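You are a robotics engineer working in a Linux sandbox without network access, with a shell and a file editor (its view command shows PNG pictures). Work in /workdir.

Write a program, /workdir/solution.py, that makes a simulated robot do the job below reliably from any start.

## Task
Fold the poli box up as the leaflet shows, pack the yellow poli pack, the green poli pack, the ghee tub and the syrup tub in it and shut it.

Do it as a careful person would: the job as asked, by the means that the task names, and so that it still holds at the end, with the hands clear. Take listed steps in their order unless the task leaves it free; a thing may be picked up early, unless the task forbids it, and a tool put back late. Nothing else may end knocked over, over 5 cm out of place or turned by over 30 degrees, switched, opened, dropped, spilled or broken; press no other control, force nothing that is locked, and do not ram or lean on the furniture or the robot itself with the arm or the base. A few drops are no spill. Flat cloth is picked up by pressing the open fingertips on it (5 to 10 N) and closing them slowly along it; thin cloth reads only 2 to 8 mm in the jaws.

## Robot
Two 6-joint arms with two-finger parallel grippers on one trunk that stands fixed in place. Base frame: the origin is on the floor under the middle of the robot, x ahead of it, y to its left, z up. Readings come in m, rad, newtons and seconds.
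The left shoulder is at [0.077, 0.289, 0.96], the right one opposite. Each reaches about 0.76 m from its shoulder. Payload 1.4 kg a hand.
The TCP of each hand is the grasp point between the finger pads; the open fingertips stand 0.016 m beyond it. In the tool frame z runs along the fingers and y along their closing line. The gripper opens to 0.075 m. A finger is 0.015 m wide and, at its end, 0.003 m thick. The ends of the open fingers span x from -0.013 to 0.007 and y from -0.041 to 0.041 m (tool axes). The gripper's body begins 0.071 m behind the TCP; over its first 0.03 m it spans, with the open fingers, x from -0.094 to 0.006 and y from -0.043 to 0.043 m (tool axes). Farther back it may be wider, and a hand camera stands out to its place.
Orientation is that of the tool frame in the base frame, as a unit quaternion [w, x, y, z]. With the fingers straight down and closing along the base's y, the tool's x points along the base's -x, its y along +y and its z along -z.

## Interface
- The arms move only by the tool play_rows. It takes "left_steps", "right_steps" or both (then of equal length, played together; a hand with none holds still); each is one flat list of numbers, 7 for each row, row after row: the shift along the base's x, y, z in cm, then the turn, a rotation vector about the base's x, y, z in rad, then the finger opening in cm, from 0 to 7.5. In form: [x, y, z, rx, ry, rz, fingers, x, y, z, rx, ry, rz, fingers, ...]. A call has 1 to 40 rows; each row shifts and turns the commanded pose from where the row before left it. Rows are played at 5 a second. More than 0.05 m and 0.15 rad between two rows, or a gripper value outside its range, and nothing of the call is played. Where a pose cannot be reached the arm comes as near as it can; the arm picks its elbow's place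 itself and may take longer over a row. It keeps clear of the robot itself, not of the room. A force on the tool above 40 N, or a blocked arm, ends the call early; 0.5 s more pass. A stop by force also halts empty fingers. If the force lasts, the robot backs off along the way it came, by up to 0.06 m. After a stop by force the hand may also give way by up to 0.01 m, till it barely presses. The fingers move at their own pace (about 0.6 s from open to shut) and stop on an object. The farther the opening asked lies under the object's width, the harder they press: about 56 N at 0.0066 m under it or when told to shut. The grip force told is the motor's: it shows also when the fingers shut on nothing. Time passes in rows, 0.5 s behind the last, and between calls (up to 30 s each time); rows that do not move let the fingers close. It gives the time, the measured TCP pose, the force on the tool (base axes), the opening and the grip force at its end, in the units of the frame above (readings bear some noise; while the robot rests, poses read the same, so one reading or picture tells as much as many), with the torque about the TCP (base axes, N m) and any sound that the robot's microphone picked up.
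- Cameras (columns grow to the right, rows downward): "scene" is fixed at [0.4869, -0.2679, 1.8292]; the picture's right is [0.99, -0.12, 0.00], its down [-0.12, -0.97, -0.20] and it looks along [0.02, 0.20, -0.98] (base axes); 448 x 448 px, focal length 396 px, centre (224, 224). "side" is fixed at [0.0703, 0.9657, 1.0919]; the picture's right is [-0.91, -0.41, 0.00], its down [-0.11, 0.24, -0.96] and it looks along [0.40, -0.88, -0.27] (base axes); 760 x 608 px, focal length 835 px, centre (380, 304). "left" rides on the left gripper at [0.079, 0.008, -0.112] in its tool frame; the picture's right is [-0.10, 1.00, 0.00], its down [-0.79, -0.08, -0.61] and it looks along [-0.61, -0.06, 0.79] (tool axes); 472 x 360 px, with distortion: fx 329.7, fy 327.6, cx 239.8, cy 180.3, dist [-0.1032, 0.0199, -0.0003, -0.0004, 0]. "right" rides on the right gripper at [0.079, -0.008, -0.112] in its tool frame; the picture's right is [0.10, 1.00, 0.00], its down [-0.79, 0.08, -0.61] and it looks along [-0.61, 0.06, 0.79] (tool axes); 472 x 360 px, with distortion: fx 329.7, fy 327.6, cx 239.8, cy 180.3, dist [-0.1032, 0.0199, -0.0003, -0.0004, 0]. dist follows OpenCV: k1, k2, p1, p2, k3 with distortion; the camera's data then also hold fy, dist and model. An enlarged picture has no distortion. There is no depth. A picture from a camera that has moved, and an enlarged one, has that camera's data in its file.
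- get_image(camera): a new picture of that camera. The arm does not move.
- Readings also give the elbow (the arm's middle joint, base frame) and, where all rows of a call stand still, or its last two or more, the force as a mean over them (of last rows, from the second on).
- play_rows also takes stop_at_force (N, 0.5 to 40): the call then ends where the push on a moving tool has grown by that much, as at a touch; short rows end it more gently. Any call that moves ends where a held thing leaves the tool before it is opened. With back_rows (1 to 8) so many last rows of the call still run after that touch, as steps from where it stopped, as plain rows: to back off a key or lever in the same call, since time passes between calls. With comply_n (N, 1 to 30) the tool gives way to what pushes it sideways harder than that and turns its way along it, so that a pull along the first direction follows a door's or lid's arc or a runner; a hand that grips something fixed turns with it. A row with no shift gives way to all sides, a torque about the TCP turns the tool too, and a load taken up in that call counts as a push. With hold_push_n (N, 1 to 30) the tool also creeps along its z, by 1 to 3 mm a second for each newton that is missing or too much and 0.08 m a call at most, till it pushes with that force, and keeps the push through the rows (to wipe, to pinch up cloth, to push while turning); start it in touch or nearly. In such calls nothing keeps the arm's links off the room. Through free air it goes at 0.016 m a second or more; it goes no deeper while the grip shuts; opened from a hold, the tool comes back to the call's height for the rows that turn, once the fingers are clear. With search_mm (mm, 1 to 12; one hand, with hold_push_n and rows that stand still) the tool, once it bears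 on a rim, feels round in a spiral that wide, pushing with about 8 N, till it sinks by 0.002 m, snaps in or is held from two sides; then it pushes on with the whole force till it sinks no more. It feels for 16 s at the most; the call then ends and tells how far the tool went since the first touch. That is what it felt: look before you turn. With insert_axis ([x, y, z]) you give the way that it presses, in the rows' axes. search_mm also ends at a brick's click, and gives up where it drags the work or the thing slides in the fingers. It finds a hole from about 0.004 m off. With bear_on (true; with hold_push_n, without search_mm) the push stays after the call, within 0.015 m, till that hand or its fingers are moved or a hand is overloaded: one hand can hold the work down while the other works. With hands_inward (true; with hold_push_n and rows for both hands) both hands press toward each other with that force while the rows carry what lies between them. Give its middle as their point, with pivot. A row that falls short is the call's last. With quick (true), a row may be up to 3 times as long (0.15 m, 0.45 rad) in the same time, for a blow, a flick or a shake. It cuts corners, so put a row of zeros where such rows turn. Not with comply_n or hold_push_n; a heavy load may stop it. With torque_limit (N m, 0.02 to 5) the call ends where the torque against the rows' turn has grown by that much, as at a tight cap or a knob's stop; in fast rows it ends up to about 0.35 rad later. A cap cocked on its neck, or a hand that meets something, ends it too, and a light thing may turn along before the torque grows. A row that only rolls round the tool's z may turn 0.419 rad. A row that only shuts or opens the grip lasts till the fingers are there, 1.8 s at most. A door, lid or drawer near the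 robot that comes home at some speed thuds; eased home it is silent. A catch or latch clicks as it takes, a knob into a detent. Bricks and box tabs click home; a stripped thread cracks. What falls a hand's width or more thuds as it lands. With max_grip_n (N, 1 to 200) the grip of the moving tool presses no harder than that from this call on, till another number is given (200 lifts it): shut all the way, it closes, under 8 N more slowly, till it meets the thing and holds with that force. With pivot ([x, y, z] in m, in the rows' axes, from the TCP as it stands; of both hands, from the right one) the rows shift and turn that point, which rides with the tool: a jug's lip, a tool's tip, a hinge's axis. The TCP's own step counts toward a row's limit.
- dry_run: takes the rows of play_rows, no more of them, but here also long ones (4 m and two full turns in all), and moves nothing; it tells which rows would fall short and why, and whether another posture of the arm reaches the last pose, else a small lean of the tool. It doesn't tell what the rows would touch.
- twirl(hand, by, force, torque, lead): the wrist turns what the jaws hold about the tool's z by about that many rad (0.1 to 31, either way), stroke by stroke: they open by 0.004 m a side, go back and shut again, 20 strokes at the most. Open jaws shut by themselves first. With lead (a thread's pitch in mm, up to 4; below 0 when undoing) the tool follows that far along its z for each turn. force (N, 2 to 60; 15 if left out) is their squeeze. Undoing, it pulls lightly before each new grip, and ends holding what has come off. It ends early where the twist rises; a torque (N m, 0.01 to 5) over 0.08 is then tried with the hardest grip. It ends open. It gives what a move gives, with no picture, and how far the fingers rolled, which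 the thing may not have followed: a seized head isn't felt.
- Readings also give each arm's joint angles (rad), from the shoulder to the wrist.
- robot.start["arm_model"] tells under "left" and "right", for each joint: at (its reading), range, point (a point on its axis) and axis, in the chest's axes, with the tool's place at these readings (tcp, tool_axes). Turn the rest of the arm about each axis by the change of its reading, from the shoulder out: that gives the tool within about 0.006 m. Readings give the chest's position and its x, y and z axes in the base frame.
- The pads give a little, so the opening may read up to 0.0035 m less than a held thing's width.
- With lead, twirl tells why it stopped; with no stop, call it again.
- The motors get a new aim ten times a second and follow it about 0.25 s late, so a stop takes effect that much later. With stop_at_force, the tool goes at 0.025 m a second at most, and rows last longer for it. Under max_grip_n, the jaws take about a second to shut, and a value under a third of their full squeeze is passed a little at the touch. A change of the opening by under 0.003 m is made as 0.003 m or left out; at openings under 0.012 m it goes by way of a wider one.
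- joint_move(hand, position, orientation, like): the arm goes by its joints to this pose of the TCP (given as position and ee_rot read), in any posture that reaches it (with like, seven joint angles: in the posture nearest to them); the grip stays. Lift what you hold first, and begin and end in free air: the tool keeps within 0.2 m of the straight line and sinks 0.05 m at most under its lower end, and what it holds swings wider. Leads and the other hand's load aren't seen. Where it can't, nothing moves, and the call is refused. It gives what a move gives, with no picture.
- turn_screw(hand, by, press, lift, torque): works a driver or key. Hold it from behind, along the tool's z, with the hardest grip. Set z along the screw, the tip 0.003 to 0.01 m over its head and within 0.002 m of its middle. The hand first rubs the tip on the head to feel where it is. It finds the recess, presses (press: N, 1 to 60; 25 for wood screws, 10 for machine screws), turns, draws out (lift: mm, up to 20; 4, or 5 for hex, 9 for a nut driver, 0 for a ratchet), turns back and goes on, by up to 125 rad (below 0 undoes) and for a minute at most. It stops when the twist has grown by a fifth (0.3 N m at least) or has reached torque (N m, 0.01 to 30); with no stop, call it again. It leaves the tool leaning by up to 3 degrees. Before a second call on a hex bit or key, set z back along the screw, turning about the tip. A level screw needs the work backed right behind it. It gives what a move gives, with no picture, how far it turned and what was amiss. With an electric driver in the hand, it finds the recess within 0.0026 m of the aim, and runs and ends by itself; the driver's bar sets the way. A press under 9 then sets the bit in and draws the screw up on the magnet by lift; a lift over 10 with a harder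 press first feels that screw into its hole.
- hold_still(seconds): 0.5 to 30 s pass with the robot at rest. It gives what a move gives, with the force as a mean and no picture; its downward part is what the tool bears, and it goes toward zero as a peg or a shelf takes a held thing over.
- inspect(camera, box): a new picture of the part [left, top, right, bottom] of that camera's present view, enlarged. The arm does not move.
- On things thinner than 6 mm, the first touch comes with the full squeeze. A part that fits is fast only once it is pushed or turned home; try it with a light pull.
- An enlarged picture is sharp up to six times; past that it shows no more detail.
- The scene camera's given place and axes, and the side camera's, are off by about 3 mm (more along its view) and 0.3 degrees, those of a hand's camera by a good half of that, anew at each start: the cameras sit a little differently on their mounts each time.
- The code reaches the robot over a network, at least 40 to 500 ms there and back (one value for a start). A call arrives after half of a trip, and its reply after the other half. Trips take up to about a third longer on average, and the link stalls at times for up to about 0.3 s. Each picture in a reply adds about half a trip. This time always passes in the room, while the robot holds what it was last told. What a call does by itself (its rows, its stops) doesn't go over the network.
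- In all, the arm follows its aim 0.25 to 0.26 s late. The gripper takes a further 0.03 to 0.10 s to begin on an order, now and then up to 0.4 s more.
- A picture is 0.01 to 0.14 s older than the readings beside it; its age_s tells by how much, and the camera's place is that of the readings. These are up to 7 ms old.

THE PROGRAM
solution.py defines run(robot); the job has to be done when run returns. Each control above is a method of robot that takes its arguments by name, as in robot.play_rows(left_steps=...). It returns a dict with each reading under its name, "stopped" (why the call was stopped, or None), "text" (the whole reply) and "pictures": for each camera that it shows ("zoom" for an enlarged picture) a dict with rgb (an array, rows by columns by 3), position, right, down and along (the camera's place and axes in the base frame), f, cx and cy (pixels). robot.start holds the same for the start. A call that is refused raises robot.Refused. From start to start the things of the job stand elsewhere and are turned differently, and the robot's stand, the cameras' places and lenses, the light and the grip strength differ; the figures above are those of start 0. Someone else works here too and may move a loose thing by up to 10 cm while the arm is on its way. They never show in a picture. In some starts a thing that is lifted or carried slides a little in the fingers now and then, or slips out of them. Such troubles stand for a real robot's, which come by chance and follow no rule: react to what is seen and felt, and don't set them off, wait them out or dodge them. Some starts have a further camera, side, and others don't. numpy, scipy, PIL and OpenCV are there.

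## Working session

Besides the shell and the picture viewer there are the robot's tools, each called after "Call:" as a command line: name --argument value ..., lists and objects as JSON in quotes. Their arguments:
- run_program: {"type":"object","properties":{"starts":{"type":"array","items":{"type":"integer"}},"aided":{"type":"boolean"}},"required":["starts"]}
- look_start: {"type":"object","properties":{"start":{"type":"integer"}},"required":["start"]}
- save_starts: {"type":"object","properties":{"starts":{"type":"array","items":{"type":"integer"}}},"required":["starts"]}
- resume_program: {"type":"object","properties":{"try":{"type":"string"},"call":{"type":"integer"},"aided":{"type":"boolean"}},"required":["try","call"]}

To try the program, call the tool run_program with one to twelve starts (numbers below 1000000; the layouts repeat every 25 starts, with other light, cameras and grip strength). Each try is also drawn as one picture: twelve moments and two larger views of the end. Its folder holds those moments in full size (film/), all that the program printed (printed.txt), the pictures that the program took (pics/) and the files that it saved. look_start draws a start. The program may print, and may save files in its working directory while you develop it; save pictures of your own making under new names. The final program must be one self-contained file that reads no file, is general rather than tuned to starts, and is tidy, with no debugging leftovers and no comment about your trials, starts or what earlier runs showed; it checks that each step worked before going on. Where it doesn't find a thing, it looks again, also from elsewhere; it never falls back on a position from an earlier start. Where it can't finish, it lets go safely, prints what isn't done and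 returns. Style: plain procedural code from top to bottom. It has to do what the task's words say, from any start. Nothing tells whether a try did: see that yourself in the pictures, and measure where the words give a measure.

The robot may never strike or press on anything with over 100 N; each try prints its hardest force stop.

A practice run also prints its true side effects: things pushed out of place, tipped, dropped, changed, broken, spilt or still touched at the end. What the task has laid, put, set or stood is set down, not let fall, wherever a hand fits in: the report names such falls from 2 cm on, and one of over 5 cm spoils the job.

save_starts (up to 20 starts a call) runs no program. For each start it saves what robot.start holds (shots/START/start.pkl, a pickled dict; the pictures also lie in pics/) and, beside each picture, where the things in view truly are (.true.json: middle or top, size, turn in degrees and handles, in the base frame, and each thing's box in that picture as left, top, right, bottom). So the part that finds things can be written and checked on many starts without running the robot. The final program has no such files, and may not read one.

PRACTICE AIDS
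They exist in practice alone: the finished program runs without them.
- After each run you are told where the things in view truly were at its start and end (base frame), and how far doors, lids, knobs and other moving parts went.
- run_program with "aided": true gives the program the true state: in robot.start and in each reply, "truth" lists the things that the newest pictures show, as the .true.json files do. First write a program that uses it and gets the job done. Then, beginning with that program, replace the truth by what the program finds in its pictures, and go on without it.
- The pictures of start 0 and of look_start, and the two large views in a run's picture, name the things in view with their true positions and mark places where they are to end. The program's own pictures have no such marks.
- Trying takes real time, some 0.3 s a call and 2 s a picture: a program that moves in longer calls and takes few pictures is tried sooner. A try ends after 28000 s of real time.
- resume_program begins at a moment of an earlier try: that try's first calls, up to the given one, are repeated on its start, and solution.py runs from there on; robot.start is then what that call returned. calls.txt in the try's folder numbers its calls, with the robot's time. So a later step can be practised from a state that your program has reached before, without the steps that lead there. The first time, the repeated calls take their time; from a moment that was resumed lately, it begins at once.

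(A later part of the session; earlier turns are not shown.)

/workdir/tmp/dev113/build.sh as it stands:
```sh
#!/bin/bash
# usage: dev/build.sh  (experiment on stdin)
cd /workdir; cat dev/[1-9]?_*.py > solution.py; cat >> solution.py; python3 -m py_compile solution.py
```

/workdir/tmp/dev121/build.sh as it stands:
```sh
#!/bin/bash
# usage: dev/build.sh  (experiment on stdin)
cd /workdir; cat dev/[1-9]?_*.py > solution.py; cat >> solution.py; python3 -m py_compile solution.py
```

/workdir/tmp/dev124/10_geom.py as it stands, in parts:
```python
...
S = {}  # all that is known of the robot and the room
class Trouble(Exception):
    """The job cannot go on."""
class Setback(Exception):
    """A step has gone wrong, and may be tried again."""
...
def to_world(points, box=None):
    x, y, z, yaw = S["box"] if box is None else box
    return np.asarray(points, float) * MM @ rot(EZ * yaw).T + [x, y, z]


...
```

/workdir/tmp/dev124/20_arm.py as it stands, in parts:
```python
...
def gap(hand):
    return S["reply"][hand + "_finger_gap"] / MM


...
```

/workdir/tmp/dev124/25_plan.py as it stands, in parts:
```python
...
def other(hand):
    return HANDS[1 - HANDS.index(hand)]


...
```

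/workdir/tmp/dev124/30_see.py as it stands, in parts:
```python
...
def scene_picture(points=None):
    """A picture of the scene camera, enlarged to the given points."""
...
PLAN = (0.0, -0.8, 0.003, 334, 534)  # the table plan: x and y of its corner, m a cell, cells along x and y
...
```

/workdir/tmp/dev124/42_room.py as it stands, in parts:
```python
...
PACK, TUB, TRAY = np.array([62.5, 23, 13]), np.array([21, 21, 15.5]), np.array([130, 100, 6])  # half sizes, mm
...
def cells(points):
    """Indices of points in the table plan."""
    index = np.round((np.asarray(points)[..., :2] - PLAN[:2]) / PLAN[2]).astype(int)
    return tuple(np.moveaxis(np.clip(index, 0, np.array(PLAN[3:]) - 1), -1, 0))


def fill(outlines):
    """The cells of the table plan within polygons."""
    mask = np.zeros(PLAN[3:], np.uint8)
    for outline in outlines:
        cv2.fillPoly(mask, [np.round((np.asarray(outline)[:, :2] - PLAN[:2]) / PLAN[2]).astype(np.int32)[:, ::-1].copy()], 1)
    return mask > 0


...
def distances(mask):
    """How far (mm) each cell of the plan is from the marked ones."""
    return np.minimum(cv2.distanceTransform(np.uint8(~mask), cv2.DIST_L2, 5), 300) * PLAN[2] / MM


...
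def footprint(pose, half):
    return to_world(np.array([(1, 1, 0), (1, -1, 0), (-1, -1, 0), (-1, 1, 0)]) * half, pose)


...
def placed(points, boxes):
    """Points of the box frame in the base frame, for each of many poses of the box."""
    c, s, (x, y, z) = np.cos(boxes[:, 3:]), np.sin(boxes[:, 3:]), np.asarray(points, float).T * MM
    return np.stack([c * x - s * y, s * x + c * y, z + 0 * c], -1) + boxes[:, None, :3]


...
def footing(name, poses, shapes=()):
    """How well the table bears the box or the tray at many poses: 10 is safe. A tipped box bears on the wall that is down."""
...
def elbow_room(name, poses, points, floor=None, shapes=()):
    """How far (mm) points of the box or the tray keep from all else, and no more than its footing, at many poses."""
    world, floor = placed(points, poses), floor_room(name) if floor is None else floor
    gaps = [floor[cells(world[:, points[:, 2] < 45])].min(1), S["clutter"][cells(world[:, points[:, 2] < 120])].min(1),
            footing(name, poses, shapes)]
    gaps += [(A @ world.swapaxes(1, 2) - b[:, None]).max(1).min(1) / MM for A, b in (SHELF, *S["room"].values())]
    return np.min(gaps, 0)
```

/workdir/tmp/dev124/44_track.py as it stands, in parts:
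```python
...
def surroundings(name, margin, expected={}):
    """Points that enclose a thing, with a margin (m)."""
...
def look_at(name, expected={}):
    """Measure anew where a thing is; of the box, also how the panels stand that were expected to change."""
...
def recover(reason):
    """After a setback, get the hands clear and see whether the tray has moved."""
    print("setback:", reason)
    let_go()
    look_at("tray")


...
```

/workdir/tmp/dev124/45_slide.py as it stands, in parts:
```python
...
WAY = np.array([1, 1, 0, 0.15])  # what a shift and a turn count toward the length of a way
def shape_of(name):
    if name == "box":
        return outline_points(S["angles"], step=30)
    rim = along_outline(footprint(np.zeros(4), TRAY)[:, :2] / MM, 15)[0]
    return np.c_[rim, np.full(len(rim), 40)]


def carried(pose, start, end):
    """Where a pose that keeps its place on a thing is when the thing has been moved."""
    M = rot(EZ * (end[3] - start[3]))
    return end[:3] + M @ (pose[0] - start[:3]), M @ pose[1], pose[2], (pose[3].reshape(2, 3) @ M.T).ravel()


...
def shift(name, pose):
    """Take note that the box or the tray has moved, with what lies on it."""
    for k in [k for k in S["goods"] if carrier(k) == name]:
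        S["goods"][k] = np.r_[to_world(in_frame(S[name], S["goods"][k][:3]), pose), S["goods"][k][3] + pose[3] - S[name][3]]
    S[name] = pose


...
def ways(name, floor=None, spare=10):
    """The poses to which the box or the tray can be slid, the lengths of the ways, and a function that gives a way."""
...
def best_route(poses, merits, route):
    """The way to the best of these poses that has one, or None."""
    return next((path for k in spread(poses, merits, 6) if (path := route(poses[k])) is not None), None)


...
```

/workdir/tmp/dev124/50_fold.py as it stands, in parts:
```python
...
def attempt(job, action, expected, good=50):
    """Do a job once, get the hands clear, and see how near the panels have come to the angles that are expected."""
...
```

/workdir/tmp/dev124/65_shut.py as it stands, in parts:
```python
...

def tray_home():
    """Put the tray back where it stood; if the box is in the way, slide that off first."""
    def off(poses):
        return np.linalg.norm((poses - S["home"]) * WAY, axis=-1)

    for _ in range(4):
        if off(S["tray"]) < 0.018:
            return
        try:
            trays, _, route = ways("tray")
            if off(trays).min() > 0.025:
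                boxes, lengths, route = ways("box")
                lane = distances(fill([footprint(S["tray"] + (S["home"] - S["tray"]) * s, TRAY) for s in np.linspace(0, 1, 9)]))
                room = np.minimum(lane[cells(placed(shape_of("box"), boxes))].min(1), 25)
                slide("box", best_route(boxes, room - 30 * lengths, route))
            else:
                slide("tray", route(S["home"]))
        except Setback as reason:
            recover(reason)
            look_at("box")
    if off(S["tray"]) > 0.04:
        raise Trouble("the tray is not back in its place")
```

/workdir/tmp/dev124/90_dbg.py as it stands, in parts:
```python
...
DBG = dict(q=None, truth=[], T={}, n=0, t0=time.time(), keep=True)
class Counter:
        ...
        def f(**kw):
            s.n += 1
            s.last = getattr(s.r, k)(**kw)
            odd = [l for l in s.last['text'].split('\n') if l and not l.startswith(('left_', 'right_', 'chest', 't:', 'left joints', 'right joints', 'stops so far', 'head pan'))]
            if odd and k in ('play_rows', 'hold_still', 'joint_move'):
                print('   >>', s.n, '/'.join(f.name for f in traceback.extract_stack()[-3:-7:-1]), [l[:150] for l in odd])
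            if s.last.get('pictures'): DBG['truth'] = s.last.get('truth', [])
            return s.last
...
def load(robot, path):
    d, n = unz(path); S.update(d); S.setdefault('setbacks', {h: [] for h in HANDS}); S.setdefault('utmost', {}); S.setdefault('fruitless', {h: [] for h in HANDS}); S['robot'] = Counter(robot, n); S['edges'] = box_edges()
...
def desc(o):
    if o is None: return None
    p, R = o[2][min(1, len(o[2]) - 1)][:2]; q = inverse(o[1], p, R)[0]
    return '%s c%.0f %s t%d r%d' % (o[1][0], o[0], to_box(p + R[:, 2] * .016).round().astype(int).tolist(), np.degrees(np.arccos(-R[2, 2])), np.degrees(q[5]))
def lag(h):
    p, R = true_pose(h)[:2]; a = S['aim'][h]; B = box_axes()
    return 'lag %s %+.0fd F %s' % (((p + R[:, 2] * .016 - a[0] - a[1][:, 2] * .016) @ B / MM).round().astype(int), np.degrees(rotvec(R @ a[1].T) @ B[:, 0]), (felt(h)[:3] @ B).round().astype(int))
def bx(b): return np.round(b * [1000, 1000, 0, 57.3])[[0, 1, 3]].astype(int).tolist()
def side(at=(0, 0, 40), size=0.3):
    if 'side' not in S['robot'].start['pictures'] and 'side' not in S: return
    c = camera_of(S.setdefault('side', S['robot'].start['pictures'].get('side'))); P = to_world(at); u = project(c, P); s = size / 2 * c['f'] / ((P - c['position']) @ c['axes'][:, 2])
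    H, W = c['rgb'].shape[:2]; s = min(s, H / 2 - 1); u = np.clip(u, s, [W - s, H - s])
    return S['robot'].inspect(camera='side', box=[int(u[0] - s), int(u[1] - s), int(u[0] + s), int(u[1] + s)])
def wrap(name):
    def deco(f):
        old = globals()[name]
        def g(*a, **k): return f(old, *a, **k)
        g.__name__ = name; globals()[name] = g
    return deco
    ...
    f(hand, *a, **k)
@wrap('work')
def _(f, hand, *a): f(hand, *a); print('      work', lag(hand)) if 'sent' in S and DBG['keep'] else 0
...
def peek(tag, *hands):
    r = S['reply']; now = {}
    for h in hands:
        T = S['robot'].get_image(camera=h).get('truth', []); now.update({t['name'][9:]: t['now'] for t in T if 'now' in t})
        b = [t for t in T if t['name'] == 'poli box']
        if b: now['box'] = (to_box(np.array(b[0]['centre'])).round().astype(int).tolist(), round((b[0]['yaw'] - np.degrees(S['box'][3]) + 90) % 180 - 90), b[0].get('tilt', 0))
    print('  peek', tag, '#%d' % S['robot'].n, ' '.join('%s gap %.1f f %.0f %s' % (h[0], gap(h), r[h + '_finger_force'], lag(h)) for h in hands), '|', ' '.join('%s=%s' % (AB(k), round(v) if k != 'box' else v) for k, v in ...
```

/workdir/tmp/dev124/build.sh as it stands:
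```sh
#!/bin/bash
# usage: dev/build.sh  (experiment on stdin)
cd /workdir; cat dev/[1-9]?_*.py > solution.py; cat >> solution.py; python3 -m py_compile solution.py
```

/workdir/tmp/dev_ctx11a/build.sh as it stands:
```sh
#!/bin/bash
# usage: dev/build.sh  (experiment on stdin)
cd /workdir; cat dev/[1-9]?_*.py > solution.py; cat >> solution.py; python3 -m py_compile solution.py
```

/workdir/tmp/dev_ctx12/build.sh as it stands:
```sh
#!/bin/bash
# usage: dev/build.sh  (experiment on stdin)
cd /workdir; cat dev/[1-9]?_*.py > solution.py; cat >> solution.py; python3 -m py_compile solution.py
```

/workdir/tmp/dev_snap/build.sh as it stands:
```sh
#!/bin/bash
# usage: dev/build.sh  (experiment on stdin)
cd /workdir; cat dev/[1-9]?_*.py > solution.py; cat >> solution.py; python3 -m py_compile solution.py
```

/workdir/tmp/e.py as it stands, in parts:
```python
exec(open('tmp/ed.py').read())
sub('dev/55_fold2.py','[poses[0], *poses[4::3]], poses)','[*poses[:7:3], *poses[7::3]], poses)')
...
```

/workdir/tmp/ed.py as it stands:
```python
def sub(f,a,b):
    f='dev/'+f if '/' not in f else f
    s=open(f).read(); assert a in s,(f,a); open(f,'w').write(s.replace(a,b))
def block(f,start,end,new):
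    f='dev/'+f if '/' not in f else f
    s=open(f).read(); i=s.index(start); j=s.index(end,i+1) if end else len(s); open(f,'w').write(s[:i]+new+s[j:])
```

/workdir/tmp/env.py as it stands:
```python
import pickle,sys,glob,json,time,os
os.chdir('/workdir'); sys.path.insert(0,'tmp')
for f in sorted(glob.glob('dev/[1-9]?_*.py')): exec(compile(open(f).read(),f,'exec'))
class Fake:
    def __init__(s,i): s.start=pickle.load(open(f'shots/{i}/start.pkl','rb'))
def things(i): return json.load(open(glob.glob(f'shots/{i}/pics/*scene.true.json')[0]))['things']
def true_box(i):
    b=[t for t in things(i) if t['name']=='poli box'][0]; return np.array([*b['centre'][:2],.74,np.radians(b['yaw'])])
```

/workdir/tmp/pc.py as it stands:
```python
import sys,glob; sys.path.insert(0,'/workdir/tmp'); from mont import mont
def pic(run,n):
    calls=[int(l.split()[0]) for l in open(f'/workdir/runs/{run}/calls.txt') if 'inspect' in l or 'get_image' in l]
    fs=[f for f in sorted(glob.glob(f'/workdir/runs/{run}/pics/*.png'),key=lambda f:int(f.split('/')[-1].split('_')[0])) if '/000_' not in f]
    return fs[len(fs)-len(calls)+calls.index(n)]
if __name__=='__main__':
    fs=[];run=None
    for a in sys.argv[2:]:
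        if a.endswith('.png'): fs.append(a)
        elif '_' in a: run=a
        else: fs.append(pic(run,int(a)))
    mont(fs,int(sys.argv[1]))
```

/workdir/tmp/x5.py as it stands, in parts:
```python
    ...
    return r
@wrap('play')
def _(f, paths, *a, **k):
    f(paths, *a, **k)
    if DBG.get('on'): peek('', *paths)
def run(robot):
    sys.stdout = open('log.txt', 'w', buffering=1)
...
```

View /workdir/tmp/a.png

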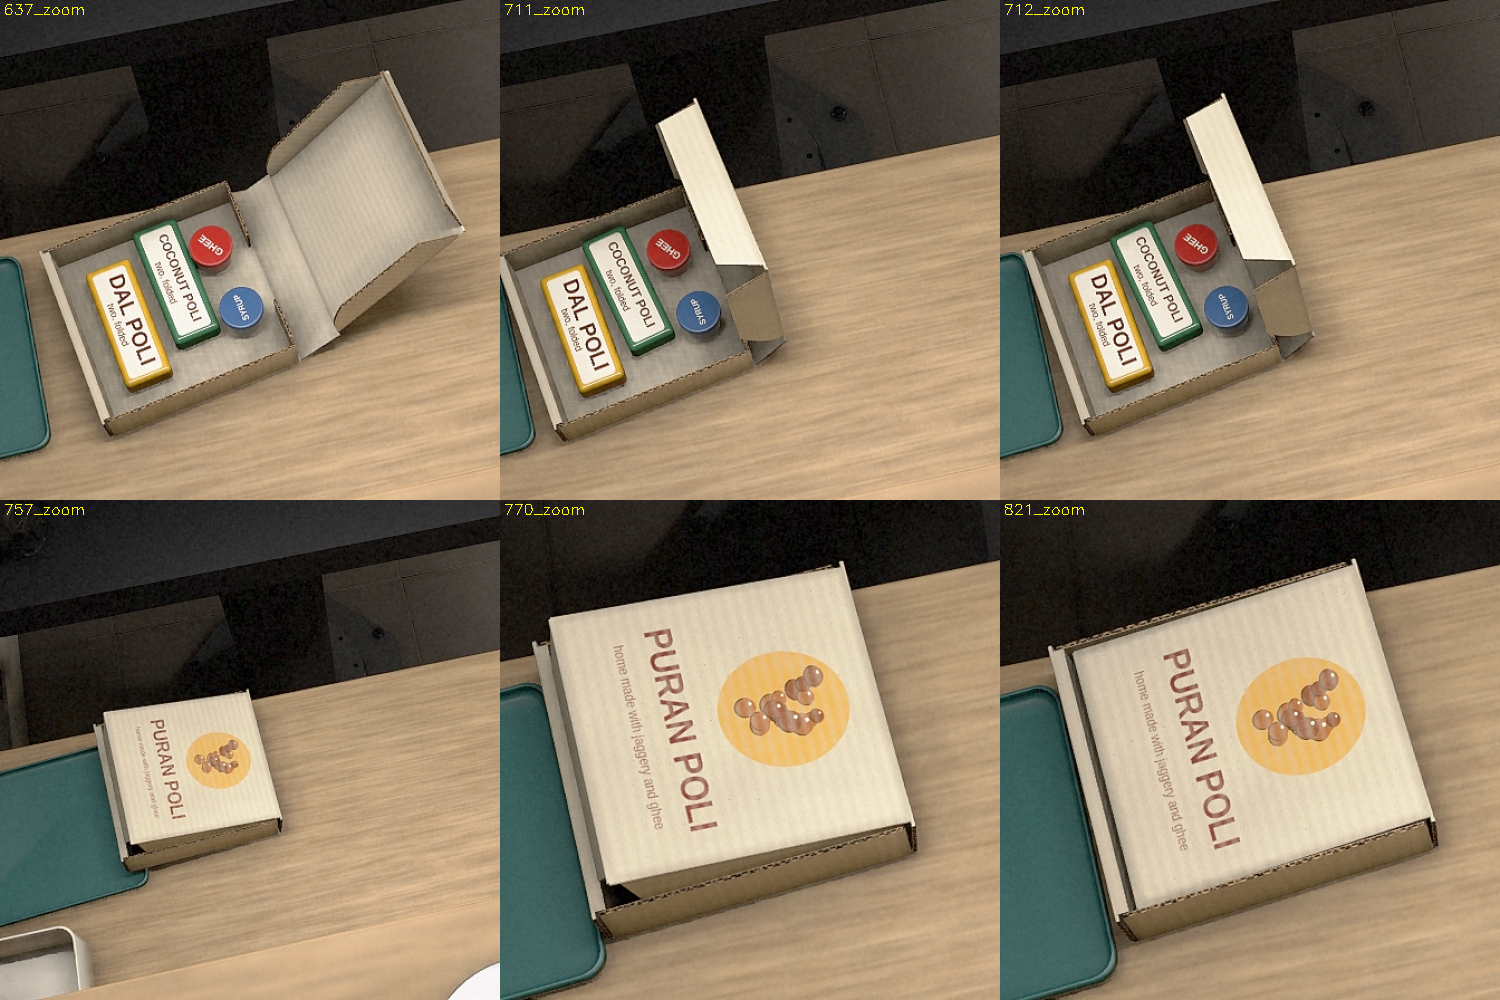

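```bash
cd /workdir; cat > tmp/t.py <<'EOF'
exec(open('/workdir/tmp/env.py').read())
load(None,'runs/124_start1016/state_557.pkz')
print(bx(S['home']),bx(S['tray']),bx(S['box']))
off=lambda poses: np.linalg.norm((poses - S["home"]) * WAY, axis=-1)
trays,_,route=ways('tray'); print(len(trays), off(trays).min(), bx(trays[off(trays).argmin()]))
t2=ways('tray',None,-np.inf)[0]; print(len(t2), off(t2).min(), bx(t2[off(t2).argmin()]))
print('room home', elbow_room('tray',S['home'][None],shape_of('tray')), elbow_room('tray',S['home'][None],shape_of('tray'),np.full(PLAN[3:],900.)), footing('tray',S['home'][None]))
print('room now', elbow_room('tray',S['tray'][None],shape_of('tray')))
EOF
OMP_NUM_THREADS=1 python3 tmp/t.py;  tmp/L runs/124_start1016/log.txt | sed -n '/== pack/,/== shut/p' | grep "tray\|setback" | cut -c1-120 | head -20; python3 tmp/pc.py 3 124_start1016 $(grep -o "see tray #[0-9]*" runs/124_start1016/log.txt | cut -d'#' -f2 | head -1) $(grep -A1 "pinch missed" runs/124_start1016/log.txt | grep -o "#[0-9]*" | tr -d '#' | head -2)
```

```text
[617, -95, 57] [713, -250, 300] [373, 96, 163]
1789 0.1666518585906078 [613, -90, 120]
1949 0.1666518585906078 [613, -90, 120]
room home [52.1] [52.1] [52.1]
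room now [16.2]
 see tray #361 q1.00 d[0, 0, 0]
 slide tray [702, -248, 127] -> [522, -128, 137]
 see tray #382 q0.99 d[18, 8, 0]
 see tray #396 q0.99 d[0, 0, 0]
 see tray #410 q0.99 d[0, 0, 0]
 see tray #424 q0.99 d[0, 0, 0]
 slide tray [540, -120, 138] -> [540, -40, 248]
setback: the pinch missed
 see tray #435 q1.00 d[2, 3, -2]
 see tray #438 q1.00 d[0, 0, 0]
 slide tray [542, -118, 136] -> [542, -38, 246]
setback: the pinch missed
 see tray #449 q1.00 d[3, 2, -2]
 see tray #452 q1.00 d[0, 0, 0]
 slide tray [545, -116, 134] -> [545, -36, 244]
setback: the pinch missed
 see tray #463 q1.00 d[3, 5, -2]
 see tray #466 q1.00 d[0, -1, 0]
 slide tray [548, -112, 132] -> [528, -52, 242]
 see tray #477 q1.00 d[-2, 4, -2]
```

View /workdir/tmp/a.png

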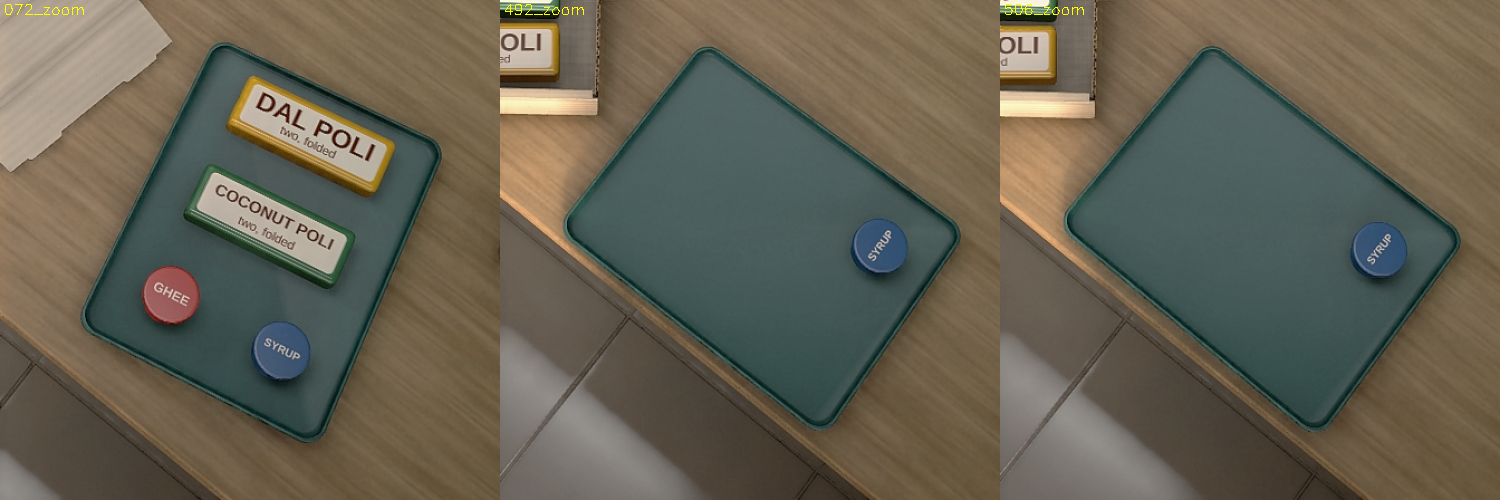

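```bash
cd /workdir; cat > tmp/e1.py <<'EOF'
exec(open('tmp/ed.py').read())
block('65_shut.py','def tray_home():',None,'''def tray_home():
    """Put the tray back where it stood. If there is no way, slide the box off the lane; failing that, go part of the way."""
    for margin in range(25, 146, 20):
        home = S["home"] + [0, 0, 0, 2 * np.pi * round((S["tray"] - S["home"])[3] / (2 * np.pi))]
        if np.linalg.norm((S["tray"] - home) * WAY) < (0.018 if margin < 100 else 0.035):
            return
        try:
            trays, _, route = ways("tray")
            off = np.linalg.norm((trays - home) * WAY, axis=1)
            if off.min() < 0.025 and (path := route(home)) is not None:
                slide("tray", path)
                continue
            boxes, lengths, box_route = ways("box")
            lane = distances(fill([footprint(S["tray"] + (home - S["tray"]) * s, TRAY) for s in np.linspace(0, 1, 9)]))
            path = best_route(boxes, np.minimum(lane[cells(placed(shape_of("box"), boxes))].min(1), margin) - 30 * lengths, box_route)
            slide(*(("box", path) if path is not None and len(path) > 1 else ("tray", best_route(trays, -off, route))))
        except Setback as reason:
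            recover(reason)
            look_at("box")
    if np.linalg.norm((S["tray"] - home) * WAY) > 0.04:
        raise Trouble("the tray is not back in its place")
''')
sub('90_dbg.py',"@wrap('work')","""@wrap('play')
def _(f, paths, *a, **k):
    f(paths, *a, **k)
    if sys._getframe(2).f_code.co_name == 'drag' and sys._getframe(2).f_locals.get('way') is None: print('      pinch gap %.1f' % gap(list(paths)[0]), desc(sys._getframe(2).f_locals['option']))
@wrap('work')""")
EOF
python3 tmp/e1.py
cat > tmp/t.py <<'EOF'
exec(open('/workdir/tmp/env.py').read())
def slide(name,path):
    print('slide',name,bx(S[name]),'->',None if path is None else bx(path[-1]), None if path is None else len(path))
    if path is None: raise Setback('no way')
    shift(name,path[-1])
for p in ['124_start1016/state_557','124_start1012/state_755','121_start1009/state_764']:
    load(None,f'runs/{p}.pkz'); print(p,bx(S['home'])); tray_home()
EOF
OMP_NUM_THREADS=1 python3 tmp/t.py
cat > tmp/x10.py <<'EOF'
def look(tag, *hands):
    peek(tag, *hands)
@wrap('tuck_flap')
def _(f, hand, tuck, backing, last):
    look('drawn', hand, other(hand)); side((0,0,60),0.3)
    DBG['on'] = 1
    r = f(hand, tuck, backing, last); DBG['on'] = 0
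    print('tuck', r); side((0,0,60),0.3); scene_picture(surroundings('box', 0.02))
    if not r: raise Trouble('end')
    return r
@wrap('play')
def _(f, paths, *a, **k):
    f(paths, *a, **k)
    if DBG.get('on'): look('', *paths)
def run(robot):
    sys.stdout = open('log.txt', 'w', buffering=1)
    load(robot, PATH)
    try:
        attempt(shut_job, shut_lid, {"back wall": 88.0, "lid": 93.0, "lid flap": 87.0}, 44)
    except Trouble: pass
    except Exception: traceback.print_exc(file=sys.stdout)
EOF
(echo "PATH='/workdir/runs/124_start1012/state_565.pkz'"; cat tmp/x10.py) | dev/build.sh
```

```text
124_start1016/state_557 [617, -95, 57]
slide tray [713, -250, 300] -> [613, -90, 420] 15
124_start1012/state_755 [468, -151, 1]
slide box [401, -127, 5] -> [421, 93, 5] 12
slide tray [433, -355, 94] -> [473, -155, 4] 12
121_start1009/state_764 [674, -76, 52]
slide tray [759, -197, 135] -> [679, -77, 55] 9
```

Call:
resume_program --try "124_start1012" --call 565 --aided true

```text
start 1012: the program ran to its end; ended at 2119 s after 67 calls; force stops 0; side effects: poli tray was pushed out of place; picture: runs/125_start1012/film.png
truly, at the start (base frame, m): poli box middle [0.509, 0.207, 0.741], turned 9.0 degrees; poli pack middle [0.549, -0.151, 0.757], turned -89.0 degrees; poli box inside top [0.509, 0.208, 0.743], turned 9.0 degrees; poli pack middle [0.469, -0.152, 0.757], turned -89.0 degrees; ghee tub middle [0.383, -0.108, 0.759], turned -89.0 degrees; syrup tub middle [0.385, -0.198, 0.759], turned -89.0 degrees; poli box left side middle [0.395, 0.188, 0.741], turned to 0.0 degrees (shut 90.0, open 0.0); poli box left front ear middle [0.415, 0.067, 0.741], turned to -0.0 degrees (shut 90.0, open 0.0); poli box left back ear middle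 [0.376, 0.306, 0.741], turned to 0.0 degrees (shut 90.0, open 0.0); poli box front wall middle [0.529, 0.087, 0.741], turned to -0.0 degrees (shut 90.0, open 0.0); poli box wall top middle [0.534, 0.06, 0.741], turned to -0.0 degrees (shut 90.0, open 0.0); poli box inner wall middle [0.538, 0.034, 0.741], turned to 0.0 degrees (shut 90.0, open 0.0); poli box back wall middle [0.49, 0.326, 0.741], turned to -0.0 degrees (shut 90.0, open 0.0); poli box left lid wing middle [0.366, 0.426, 0.741], turned to 0.0 degrees (shut 90.0, open 0.0); order tray middle [0.464, -0.152, 0.746], turned -89.0 degrees; poli box right side middle [0.624, 0.226, 0.741], turned to 0.0 degrees (shut 90.0, open 0.0)
truly, at the end (base frame, m): poli box middle [0.418, -0.077, 0.741], turned 9.0 degrees; poli pack middle [0.423, -0.121, 0.756], turned 9.0 degrees; poli box inside top [0.417, -0.076, 0.743], turned 9.0 degrees; poli pack middle [0.396, -0.068, 0.756], turned 9.0 degrees; ghee tub middle [0.368, -0.028, 0.758], turned -142.0 degrees; syrup tub middle [0.437, -0.012, 0.758], turned -170.0 degrees
truly, parts that move: poli box left side turns from 90 (shut) to 0 (open) degrees: 0 at the start, 0 to 160.5 on the way, 90.1 at the end; poli box left front ear turns from 90 (shut) to 0 (open) degrees: -0 at the start, -77.8 to 158.2 on the way, 89.6 at the end; poli box left back ear turns from 90 (shut) to 0 (open) degrees: 0 at the start, -77.7 to 155.7 on the way, 89.4 at the end; poli box front wall turns from 90 (shut) to 0 (open) degrees: -0 at the start, -3.7 to 90.6 on the way, 89.4 at the end; poli box wall top turns from 90 (shut) to 0 (open) degrees: -0 at the start, -0.1 to 91.1 on the way, 89.9 at the end; poli box inner wall turns from 90 (shut) to 0 (open) degrees: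 0 at the start, 0 to 111 on the way, 89.3 at the end; poli box back wall turns from 90 (shut) to 0 (open) degrees: -0 at the start, -3.4 to 90.5 on the way, 87.5 at the end; poli box left lid wing turns from 90 (shut) to 0 (open) degrees: 0 at the start, -0.2 to 157 on the way, 91.9 at the end
```

```bash
cd /workdir; sed 's/gap [0-9.]* f [0-9]* //g; s/ [LR]FE=[0-9]*//g; s/ FW=[0-9]*//; s/peek//' runs/125_start1012/log.txt | tr -s ' ' | cut -c1-230 | head -30; ls runs/125_start1012/pics/*png | tail -8 | xargs -n1 basename | tr '\n' ' '
```

```text
shut_lid BW=88 L=93 LF=87
 slide box [455, -35, 10] -> [415, -75, 10]
 see box #575 q0.92 d[5, 4, 1] err[4, 0, 0] 
 ready [420, -71, 11] merit 39 r c15 [0, 131, 182] t22 r35 l c11 [0, 103, 38] t29 r29 cpu 4
 drawn #584 r lag [-4 0 -1] +1d F [7 2 1] l lag [ 3 -4 3] +0d F [-28 19 -2] | LF=62 BW=90 RBE=90 WT=90 LBE=90 L=67 IW=89 LLW=92 B=([-4, 0, 2], 0, 0)
 #587 r lag [-6 -3 -2] -0d F [8 3 1] l lag [ 2 -3 1] +0d F [-22 15 -1] | BW=90 LF=62 RBE=90 WT=90 LBE=90 IW=89 L=70 B=([-4, 0, 2], 0, 0)
 #590 r lag [-5 -5 -1] -1d F [10 4 1] l lag [ 2 -3 2] +0d F [-22 15 -1] | BW=90 LF=62 RBE=90 WT=90 LBE=90 L=72 IW=89 B=([-4, 0, 2], 0, 0)
 #593 r lag [-4 2 -1] +1d F [7 3 1] l lag [ 1 -5 0] -0d F [-19 13 -1] | BW=90 LF=62 RBE=90 WT=90 L=72 LBE=90 IW=89 LLW=92 B=([-4, 0, 2], 0, 0)
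 #596 r lag [-5 2 -1] +0d F [8 5 1] l lag [ 1 -4 1] +0d F [-17 10 -1] | BW=90 LF=73 RBE=90 WT=90 L=72 LBE=90 IW=89 LLW=92 B=([-4, 0, 2], 0, 0)
 #599 r lag [-5 3 -1] +1d F [9 8 0] l lag [ 2 -6 1] +0d F [-20 9 -1] | BW=90 LF=103 RBE=90 L=72 WT=90 LBE=90 IW=89 LLW=92 B=([-3, -2, 2], -1, 0)
 #602 r lag [-5 -1 -2] +0d F [ 5 10 -1] l lag [ 2 -6 1] +0d F [-21 8 -1] | BW=90 LF=107 RBE=90 L=74 WT=90 LBE=90 IW=89 LLW=92 B=([-3, -2, 2], -1, 0)
 #605 r lag [-7 -5 0] -1d F [ 7 13 -2] l lag [ 1 -5 0] +0d F [-19 5 -1] | BW=89 LF=107 L=75 RBE=90 WT=90 LBE=90 IW=89 LLW=92 B=([-3, -2, 2], -1, 0)
 #608 r lag [-7 -5 -1] -1d F [ 8 12 -1] l lag [ 2 -4 0] +1d F [-20 5 -1] | BW=88 LF=107 WT=90 L=80 RBE=90 IW=89 LBE=90 LLW=92 B=([-3, -3, 2], -1, 0)
 #611 r lag [-7 -5 -1] -1d F [ 5 11 -1] l lag [ 2 -4 1] +0d F [-19 5 -1] | BW=87 LF=107 WT=90 IW=89 L=87 RBE=90 LBE=90 B=([-3, -3, 2], -1, 0)
 #614 r lag [-6 4 -2] +1d F [7 3 0] l lag [ 4 -5 0] -0d F [-22 12 -1] | BW=87 LF=95 WT=90 IW=89 L=86 RBE=90 LBE=90 B=([-3, -3, 2], -2, 0)
 #617 r lag [-6 3 -2] +1d F [6 1 0] l lag [ 2 -5 2] -0d F [-25 17 -2] | BW=87 LF=90 WT=90 IW=89 L=86 RBE=90 LBE=90 B=([-3, -6, 2], -2, 0)
 #620 r lag [-6 2 -4] +0d F [ 7 1 -1] l lag [ 2 -3 1] -0d F [-22 14 -1] | BW=88 LF=90 WT=90 IW=89 RBE=90 L=88 LBE=90 B=([-3, -6, 2], -2, 0)
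 #623 r lag [-12 -6 -10] -1d F [ 6 2 -3] l lag [ 1 -3 1] +0d F [-23 16 -1] | BW=88 WT=90 IW=89 LF=85 RBE=90 L=94 LBE=89 B=([-3, -7, 2], -2, 0)
 #626 r lag [-12 -5 -2] -1d F [10 3 -9] l lag [ 1 -4 -1] -0d F [-11 8 0] | BW=88 WT=90 IW=89 LF=85 RBE=89 LBE=89 L=95 B=([-3, -6, 2], -2, 0)
tuck True
 see box #632 q0.93 d[1, -6, -2] err[2, 0, 0] BW=87 L=97 LF=87
@632 done t=2119 real=1183
683_right.png 684_left.png 686_right.png 687_left.png 689_right.png 690_left.png 691_zoom.png 696_zoom.png 
```

```bash
cd /workdir; cat > tmp/x10.py <<'EOF'
@wrap('tuck_flap')
def _(f, hand, tuck, backing, last):
    DBG['on'] = 1
    r = f(hand, tuck, backing, last); DBG['on'] = 0
    print('tuck', r); peek('after', hand, other(hand))
    if not r:
        side((0,0,60),0.3); scene_picture(surroundings('box', 0.02)); raise Trouble('end')
    return r
@wrap('play')
def _(f, paths, *a, **k):
    f(paths, *a, **k)
    if DBG.get('on'): print('    ', *[lag(h) for h in paths])
@wrap('shut_lid')
def _(f, hand, strokes, hold):
    start = S['box']; end = np.r_[to_world([OFF[0], OFF[1], 0]), start[3] + np.radians(OFF[2])]
    strokes = [[carried(p, start, end) for p in s] for s in strokes]
    f(hand, strokes, (*hold[:2], [carried(hold[2][0], start, end)], hold[3]))
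def run(robot):
    sys.stdout = open('log.txt', 'w', buffering=1)
    load(robot, PATH)
    try:
        attempt(shut_job, shut_lid, {"back wall": 88.0, "lid": 93.0, "lid flap": 87.0}, 44)
    except Trouble: pass
    except Exception: traceback.print_exc(file=sys.stdout)
EOF
cat > tmp/V <<'EOF'
#!/bin/bash
sed 's/gap [0-9.]* f [0-9]* //g; s/ [LR]FE=[0-9]*//g; s/ FW=[0-9]*//; s/peek//; s/lag //g' $(ls -d runs/*/ | sort -V | tail -1)log.txt | tr -s ' ' | cut -c1-230 | head -${1:-30}
EOF
chmod +x tmp/V; (echo "PATH='/workdir/runs/124_start1012/state_565.pkz'; OFF=(0,0,0)"; cat tmp/x10.py) | dev/build.sh
```

```text
(no output)
```

Call:
resume_program --try "124_start1012" --call 565 --aided true

```text
start 1012: the program ran to its end; ended at 2095 s after 34 calls; force stops 0; side effects: poli tray was pushed out of place; poli box lid is still touched; poli box flap is still touched; poli box back is still touched; picture: runs/126_start1012/film.png
truly, at the start (base frame, m): poli box middle [0.509, 0.207, 0.741], turned 9.0 degrees; poli pack middle [0.549, -0.151, 0.757], turned -89.0 degrees; poli box inside top [0.509, 0.208, 0.743], turned 9.0 degrees; poli pack middle [0.469, -0.152, 0.757], turned -89.0 degrees; ghee tub middle [0.383, -0.108, 0.759], turned -89.0 degrees; syrup tub middle [0.385, -0.198, 0.759], turned -89.0 degrees; poli box left side middle [0.395, 0.188, 0.741], turned to 0.0 degrees (shut 90.0, open 0.0); poli box left front ear middle [0.415, 0.067, 0.741], turned to -0.0 degrees (shut 90.0, open 0.0); poli box left back ear middle [0.376, 0.306, 0.741], turned to 0.0 degrees (shut 90.0, open 0.0); poli box front wall middle [0.529, 0.087, 0.741], turned to -0.0 degrees (shut 90.0, open 0.0); poli box wall top middle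 [0.534, 0.06, 0.741], turned to -0.0 degrees (shut 90.0, open 0.0); poli box inner wall middle [0.538, 0.034, 0.741], turned to 0.0 degrees (shut 90.0, open 0.0); poli box back wall middle [0.49, 0.326, 0.741], turned to -0.0 degrees (shut 90.0, open 0.0); poli box left lid wing middle [0.366, 0.426, 0.741], turned to 0.0 degrees (shut 90.0, open 0.0); order tray middle [0.464, -0.152, 0.746], turned -89.0 degrees; poli box right side middle [0.624, 0.226, 0.741], turned to 0.0 degrees (shut 90.0, open 0.0)
truly, at the end (base frame, m): poli box middle [0.416, -0.072, 0.741], turned 10.0 degrees; poli box back wall middle [0.399, 0.025, 0.765], turned to 85.6 degrees (shut 90.0, open 0.0); poli box lid flap middle [0.429, -0.145, 0.823], turned to 110.3 degrees (shut 90.0, open 0.0); poli box lid middle [0.414, -0.06, 0.816], turned to 77.5 degrees (shut 90.0, open 0.0); poli box wall top middle [0.433, -0.164, 0.79], turned to 89.9 degrees (shut 90.0, open 0.0); poli box inner wall middle [0.432, -0.16, 0.766], turned to 89.2 degrees (shut 90.0, open 0.0); poli box front wall middle [0.433, -0.167, 0.766], turned to 89.4 degrees (shut 90.0, open 0.0); poli box left lid wing middle [0.33, -0.084, 0.799], turned to 90.6 degrees (shut 90.0, open 0.0); poli box right lid wing middle [0.501, -0.053, 0.799], turned to 90.5 degrees (shut 90.0, open 0.0); poli box left side middle [0.326, -0.088, 0.766], turned to 90.2 degrees (shut 90.0, open 0.0); poli box right side middle [0.506, -0.056, 0.766], turned to 90.3 degrees (shut 90.0, open 0.0); order tray middle [0.425, -0.338, 0.746], turned 2.0 degrees; box leaflet middle [0.791, 0.169, 0.873], turned -105.0 degrees; washing basket middle [0.718, -0.415, 0.78], turned -180.0 degrees; orange t-shirt middle [0.727, -0.418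, 0.776], its own corners (two of the hem, then the upper outer ends) [[0.723, -0.339, 0.745], [0.731, -0.411, 0.745], [0.629, -0.467, 0.745], [0.804, -0.363, 0.745]], the middle of its top edge [0.705, -0.502, 0.749], 21% lying open
truly, parts that move: poli box left side turns from 90 (shut) to 0 (open) degrees: 0 at the start, 0 to 90.4 on the way, 90.2 at the end; poli box left front ear turns from 90 (shut) to 0 (open) degrees: -0 at the start, -0 to -0 on the way, -0 at the end; poli box left back ear turns from 90 (shut) to 0 (open) degrees: 0 at the start, 0 to 90 on the way, 89.3 at the end; poli box front wall turns from 90 (shut) to 0 (open) degrees: -0 at the start, -0 to 89.4 on the way, 89.4 at the end; poli box wall top turns from 90 (shut) to 0 (open) degrees: -0 at the start, -0 to 90.1 on the way, 89.9 at the end; poli box inner wall turns from 90 (shut) to 0 (open) degrees: 0 at the start, 0 to 89.2 on the way, 89.2 at the end; poli box back wall turns from 90 (shut) to 0 (open) degrees: -0 at the start, -0 to 90.5 on the way, 85.6 at the end; poli box left lid wing turns from 90 (shut) to 0 (open) degrees: 0 at the start, 0 to 92 on the way, 90.6 at the end
```

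```bash
cd /workdir; tmp/V
```

```text
shut_lid BW=88 L=93 LF=87
 slide box [455, -35, 10] -> [415, -75, 10]
 see box #575 q0.90 d[4, 5, 1] err[3, 1, 0] 
 ready [419, -70, 11] merit 37 r c15 [0, 131, 182] t22 r35 l c11 [0, 103, 38] t29 r28 cpu 5
 [-5 -2 0] -0d F [9 3 1] [ 4 -4 3] -0d F [-22 15 -2]
 [-4 -8 7] -1d F [13 5 -2] [ 3 -4 3] -0d F [-22 15 -2]
 [-4 2 2] +1d F [10 4 -2] [ 2 -4 3] -0d F [-25 16 -2]
 [-5 2 1] +1d F [ 9 5 -2] [ 2 -4 1] -0d F [-13 7 -1]
 [-5 5 1] +1d F [ 9 8 -3] [ 2 -5 1] +0d F [-19 8 -1]
 [-5 3 1] +1d F [ 5 8 -5] [ 2 -5 2] +0d F [-23 9 -1]
 [-5 -1 3] +1d F [ 8 13 -7] [ 2 -4 1] +0d F [-16 2 -1]
 [-4 3 11] +1d F [ 6 10 -10] [ 1 -3 1] +1d F [-21 5 -1]
 [-2 11 18] +4d F [ 8 11 -14] [ 2 -3 1] +1d F [-17 3 -1]
 [ 0 17 15] +4d F [ 9 3 -9] [ 2 -4 2] +0d F [-20 10 -1]
 [ 0 22 14] +5d F [ 6 -2 -7] [ 2 -4 2] -0d F [-18 12 -1]
 [ 1 24 15] +6d F [ 8 0 -9] [ 2 -4 1] -0d F [-18 12 -1]
 [ 1 26 20] +8d F [ 8 2 -15] [ 2 -2 1] +0d F [-18 12 -1]
 [ 2 27 28] +8d F [ 12 3 -21] [ 2 -2 1] +0d F [-18 12 -1]
tuck False
 after #598 r [ 2 27 28] +8d F [ 12 3 -21] l [ 2 -2 1] +0d F [-18 12 -1] | BW=86 LF=110 L=78 RBE=90 WT=90 LBE=89 IW=89 LLW=91 RLW=90 B=([-3, -1, 2], -1, 0)
```

```bash
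cd /workdir; python3 tmp/pc.py 3 $(ls runs/126_start1012/pics/*.png | tail -3); ls runs/126_start1012/pics/*.png | tail -4; grep -n "^WING\|^EAR\|^CARD\|\"left side\"\|\"right side\"" dev/10_geom.py | cut -c1-220
```

```text
runs/126_start1012/pics/641_zoom.png
runs/126_start1012/pics/661_right.png
runs/126_start1012/pics/662_left.png
runs/126_start1012/pics/663_zoom.png
54:CARD = 3.0
68:WING = [(87, 151), (95, 153), (103, 158.5), (111, 167), (119, 179.5), (127, 195), (127, 305.4), (87, 321)]
72:    "left side": ("base", (-91.5, 0), EY, mirrored(SIDE)),
73:    "right side": ("base", (91.5, 0), -EY, SIDE),
74:    "left front ear": ("left side", (0, -93.3), -EX, mirrored(FRONT_EAR)),
75:    "right front ear": ("right side", (0, -93.3), -EX, FRONT_EAR),
76:    "left back ear": ("left side", (0, 93.3), EX, mirrored(BACK_EAR)),
77:    "right back ear": ("right side", (0, 93.3), EX, BACK_EAR),
88:SIDES, WINGS = ("left side", "right side"), ("left lid wing", "right lid wing")
89:EARS = [name for name in PANELS if name.endswith("ear")]
```

View /workdir/tmp/a.png

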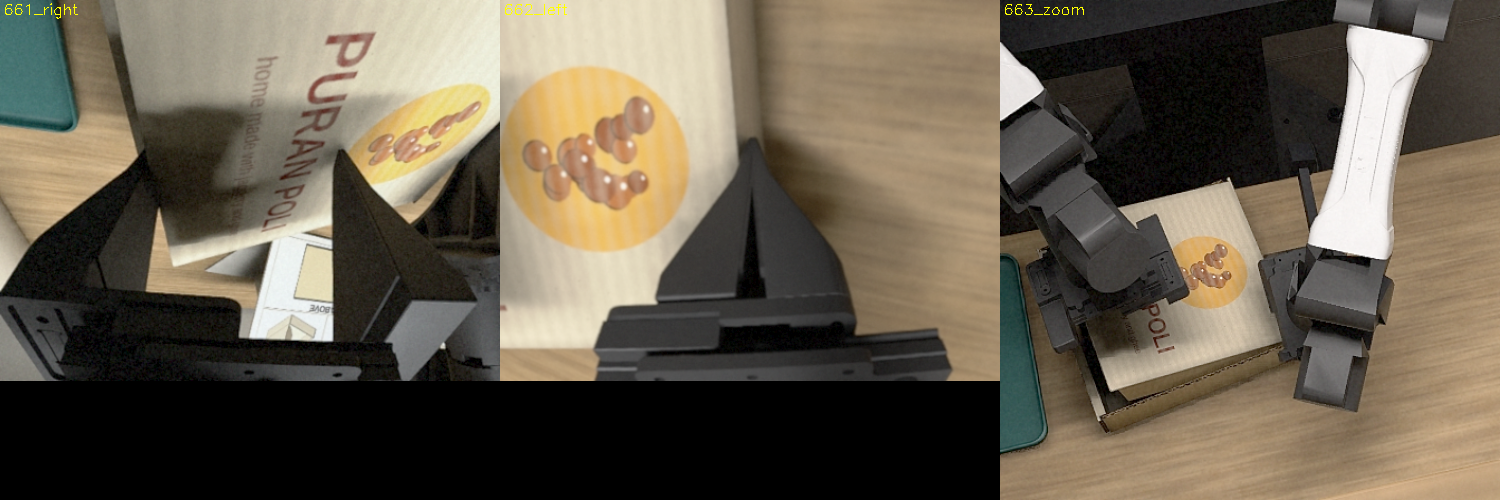

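```bash
cd /workdir; tmp/L runs/124_start1012/log.txt | sed -n '/== pack/,/== shut/p' | grep -v "see tray\|see box" | cut -c1-120; grep -n "^PACK\|^TUB\|^GOODS\|^TRAY" -A1 dev/*.py | cut -c1-250 | head -8; python3 tmp/pc.py 4 124_start1012 509 523 538 564
```

```text
== pack the goods
 see YPP #498 q1.00 d[-1, 1, 0]
pack yellow poli pack r c4 [-88, -263, 14] t14 r5 r c0 [0, -41, 13] t14 r24 -14 (-14, 0)
 see YPP #500 right q0.89 d[-1, -1, 1]
 see YPP #510 q1.00 d[-1, -1, 0]
 see GPP #512 q0.69 d[1, 2, 0]
pack green poli pack r c4 [-96, -341, 14] t14 r-6 r c0 [0, 13, 13] t14 r29 -14 (-14, 0)
 see GPP #514 right q0.62 d[11, -1, 0]
 see GPP #524 q0.78 d[-12, -3, 0]
 see GT #526 q0.58 d[-4, 2, 0]
pack ghee tub r c6 [-155, -422, 14] t25 r105 r c0 [-36, 63, 13] t18 r-53 -25 (-25, 0)
 see GT #528 right q0.89 d[0, -2, 0]
 see GT #539 q0.64 d[-6, -6, 0]
 see ST #541 q0.61 d[-4, 2, 0]
 slide box [470, 20, 9] -> [450, -40, 9]
 slide tray [429, -339, 92] -> [429, -339, 92]
 see ST #552 q0.62 d[-1, -1, 0]
pack syrup tub r c4 [-48, -380, 14] t14 r-95 r c0 [36, 63, 13] t14 r110 14 (14, 0)
 see ST #554 right q0.76 d[1, 2, 0]
 see ST #565 q0.61 d[-7, -3, 0]
@565 stage pack the goods t=2020 real=1534
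== shut the box
dev/42_room.py:6:PACK, TUB, TRAY = np.array([62.5, 23, 13]), np.array([21, 21, 15.5]), np.array([130, 100, 6])  # half sizes, mm
dev/42_room.py-7-LABEL = np.array([5.5, 5.0])  # the border about a pack's label
--
dev/42_room.py:9:GOODS = {"yellow poli pack": (PACK, (0, -50)), "green poli pack": (PACK, (0, 4)),
dev/42_room.py-10-         "ghee tub": (TUB, (-36, 54)), "syrup tub": (TUB, (36, 54))}
```

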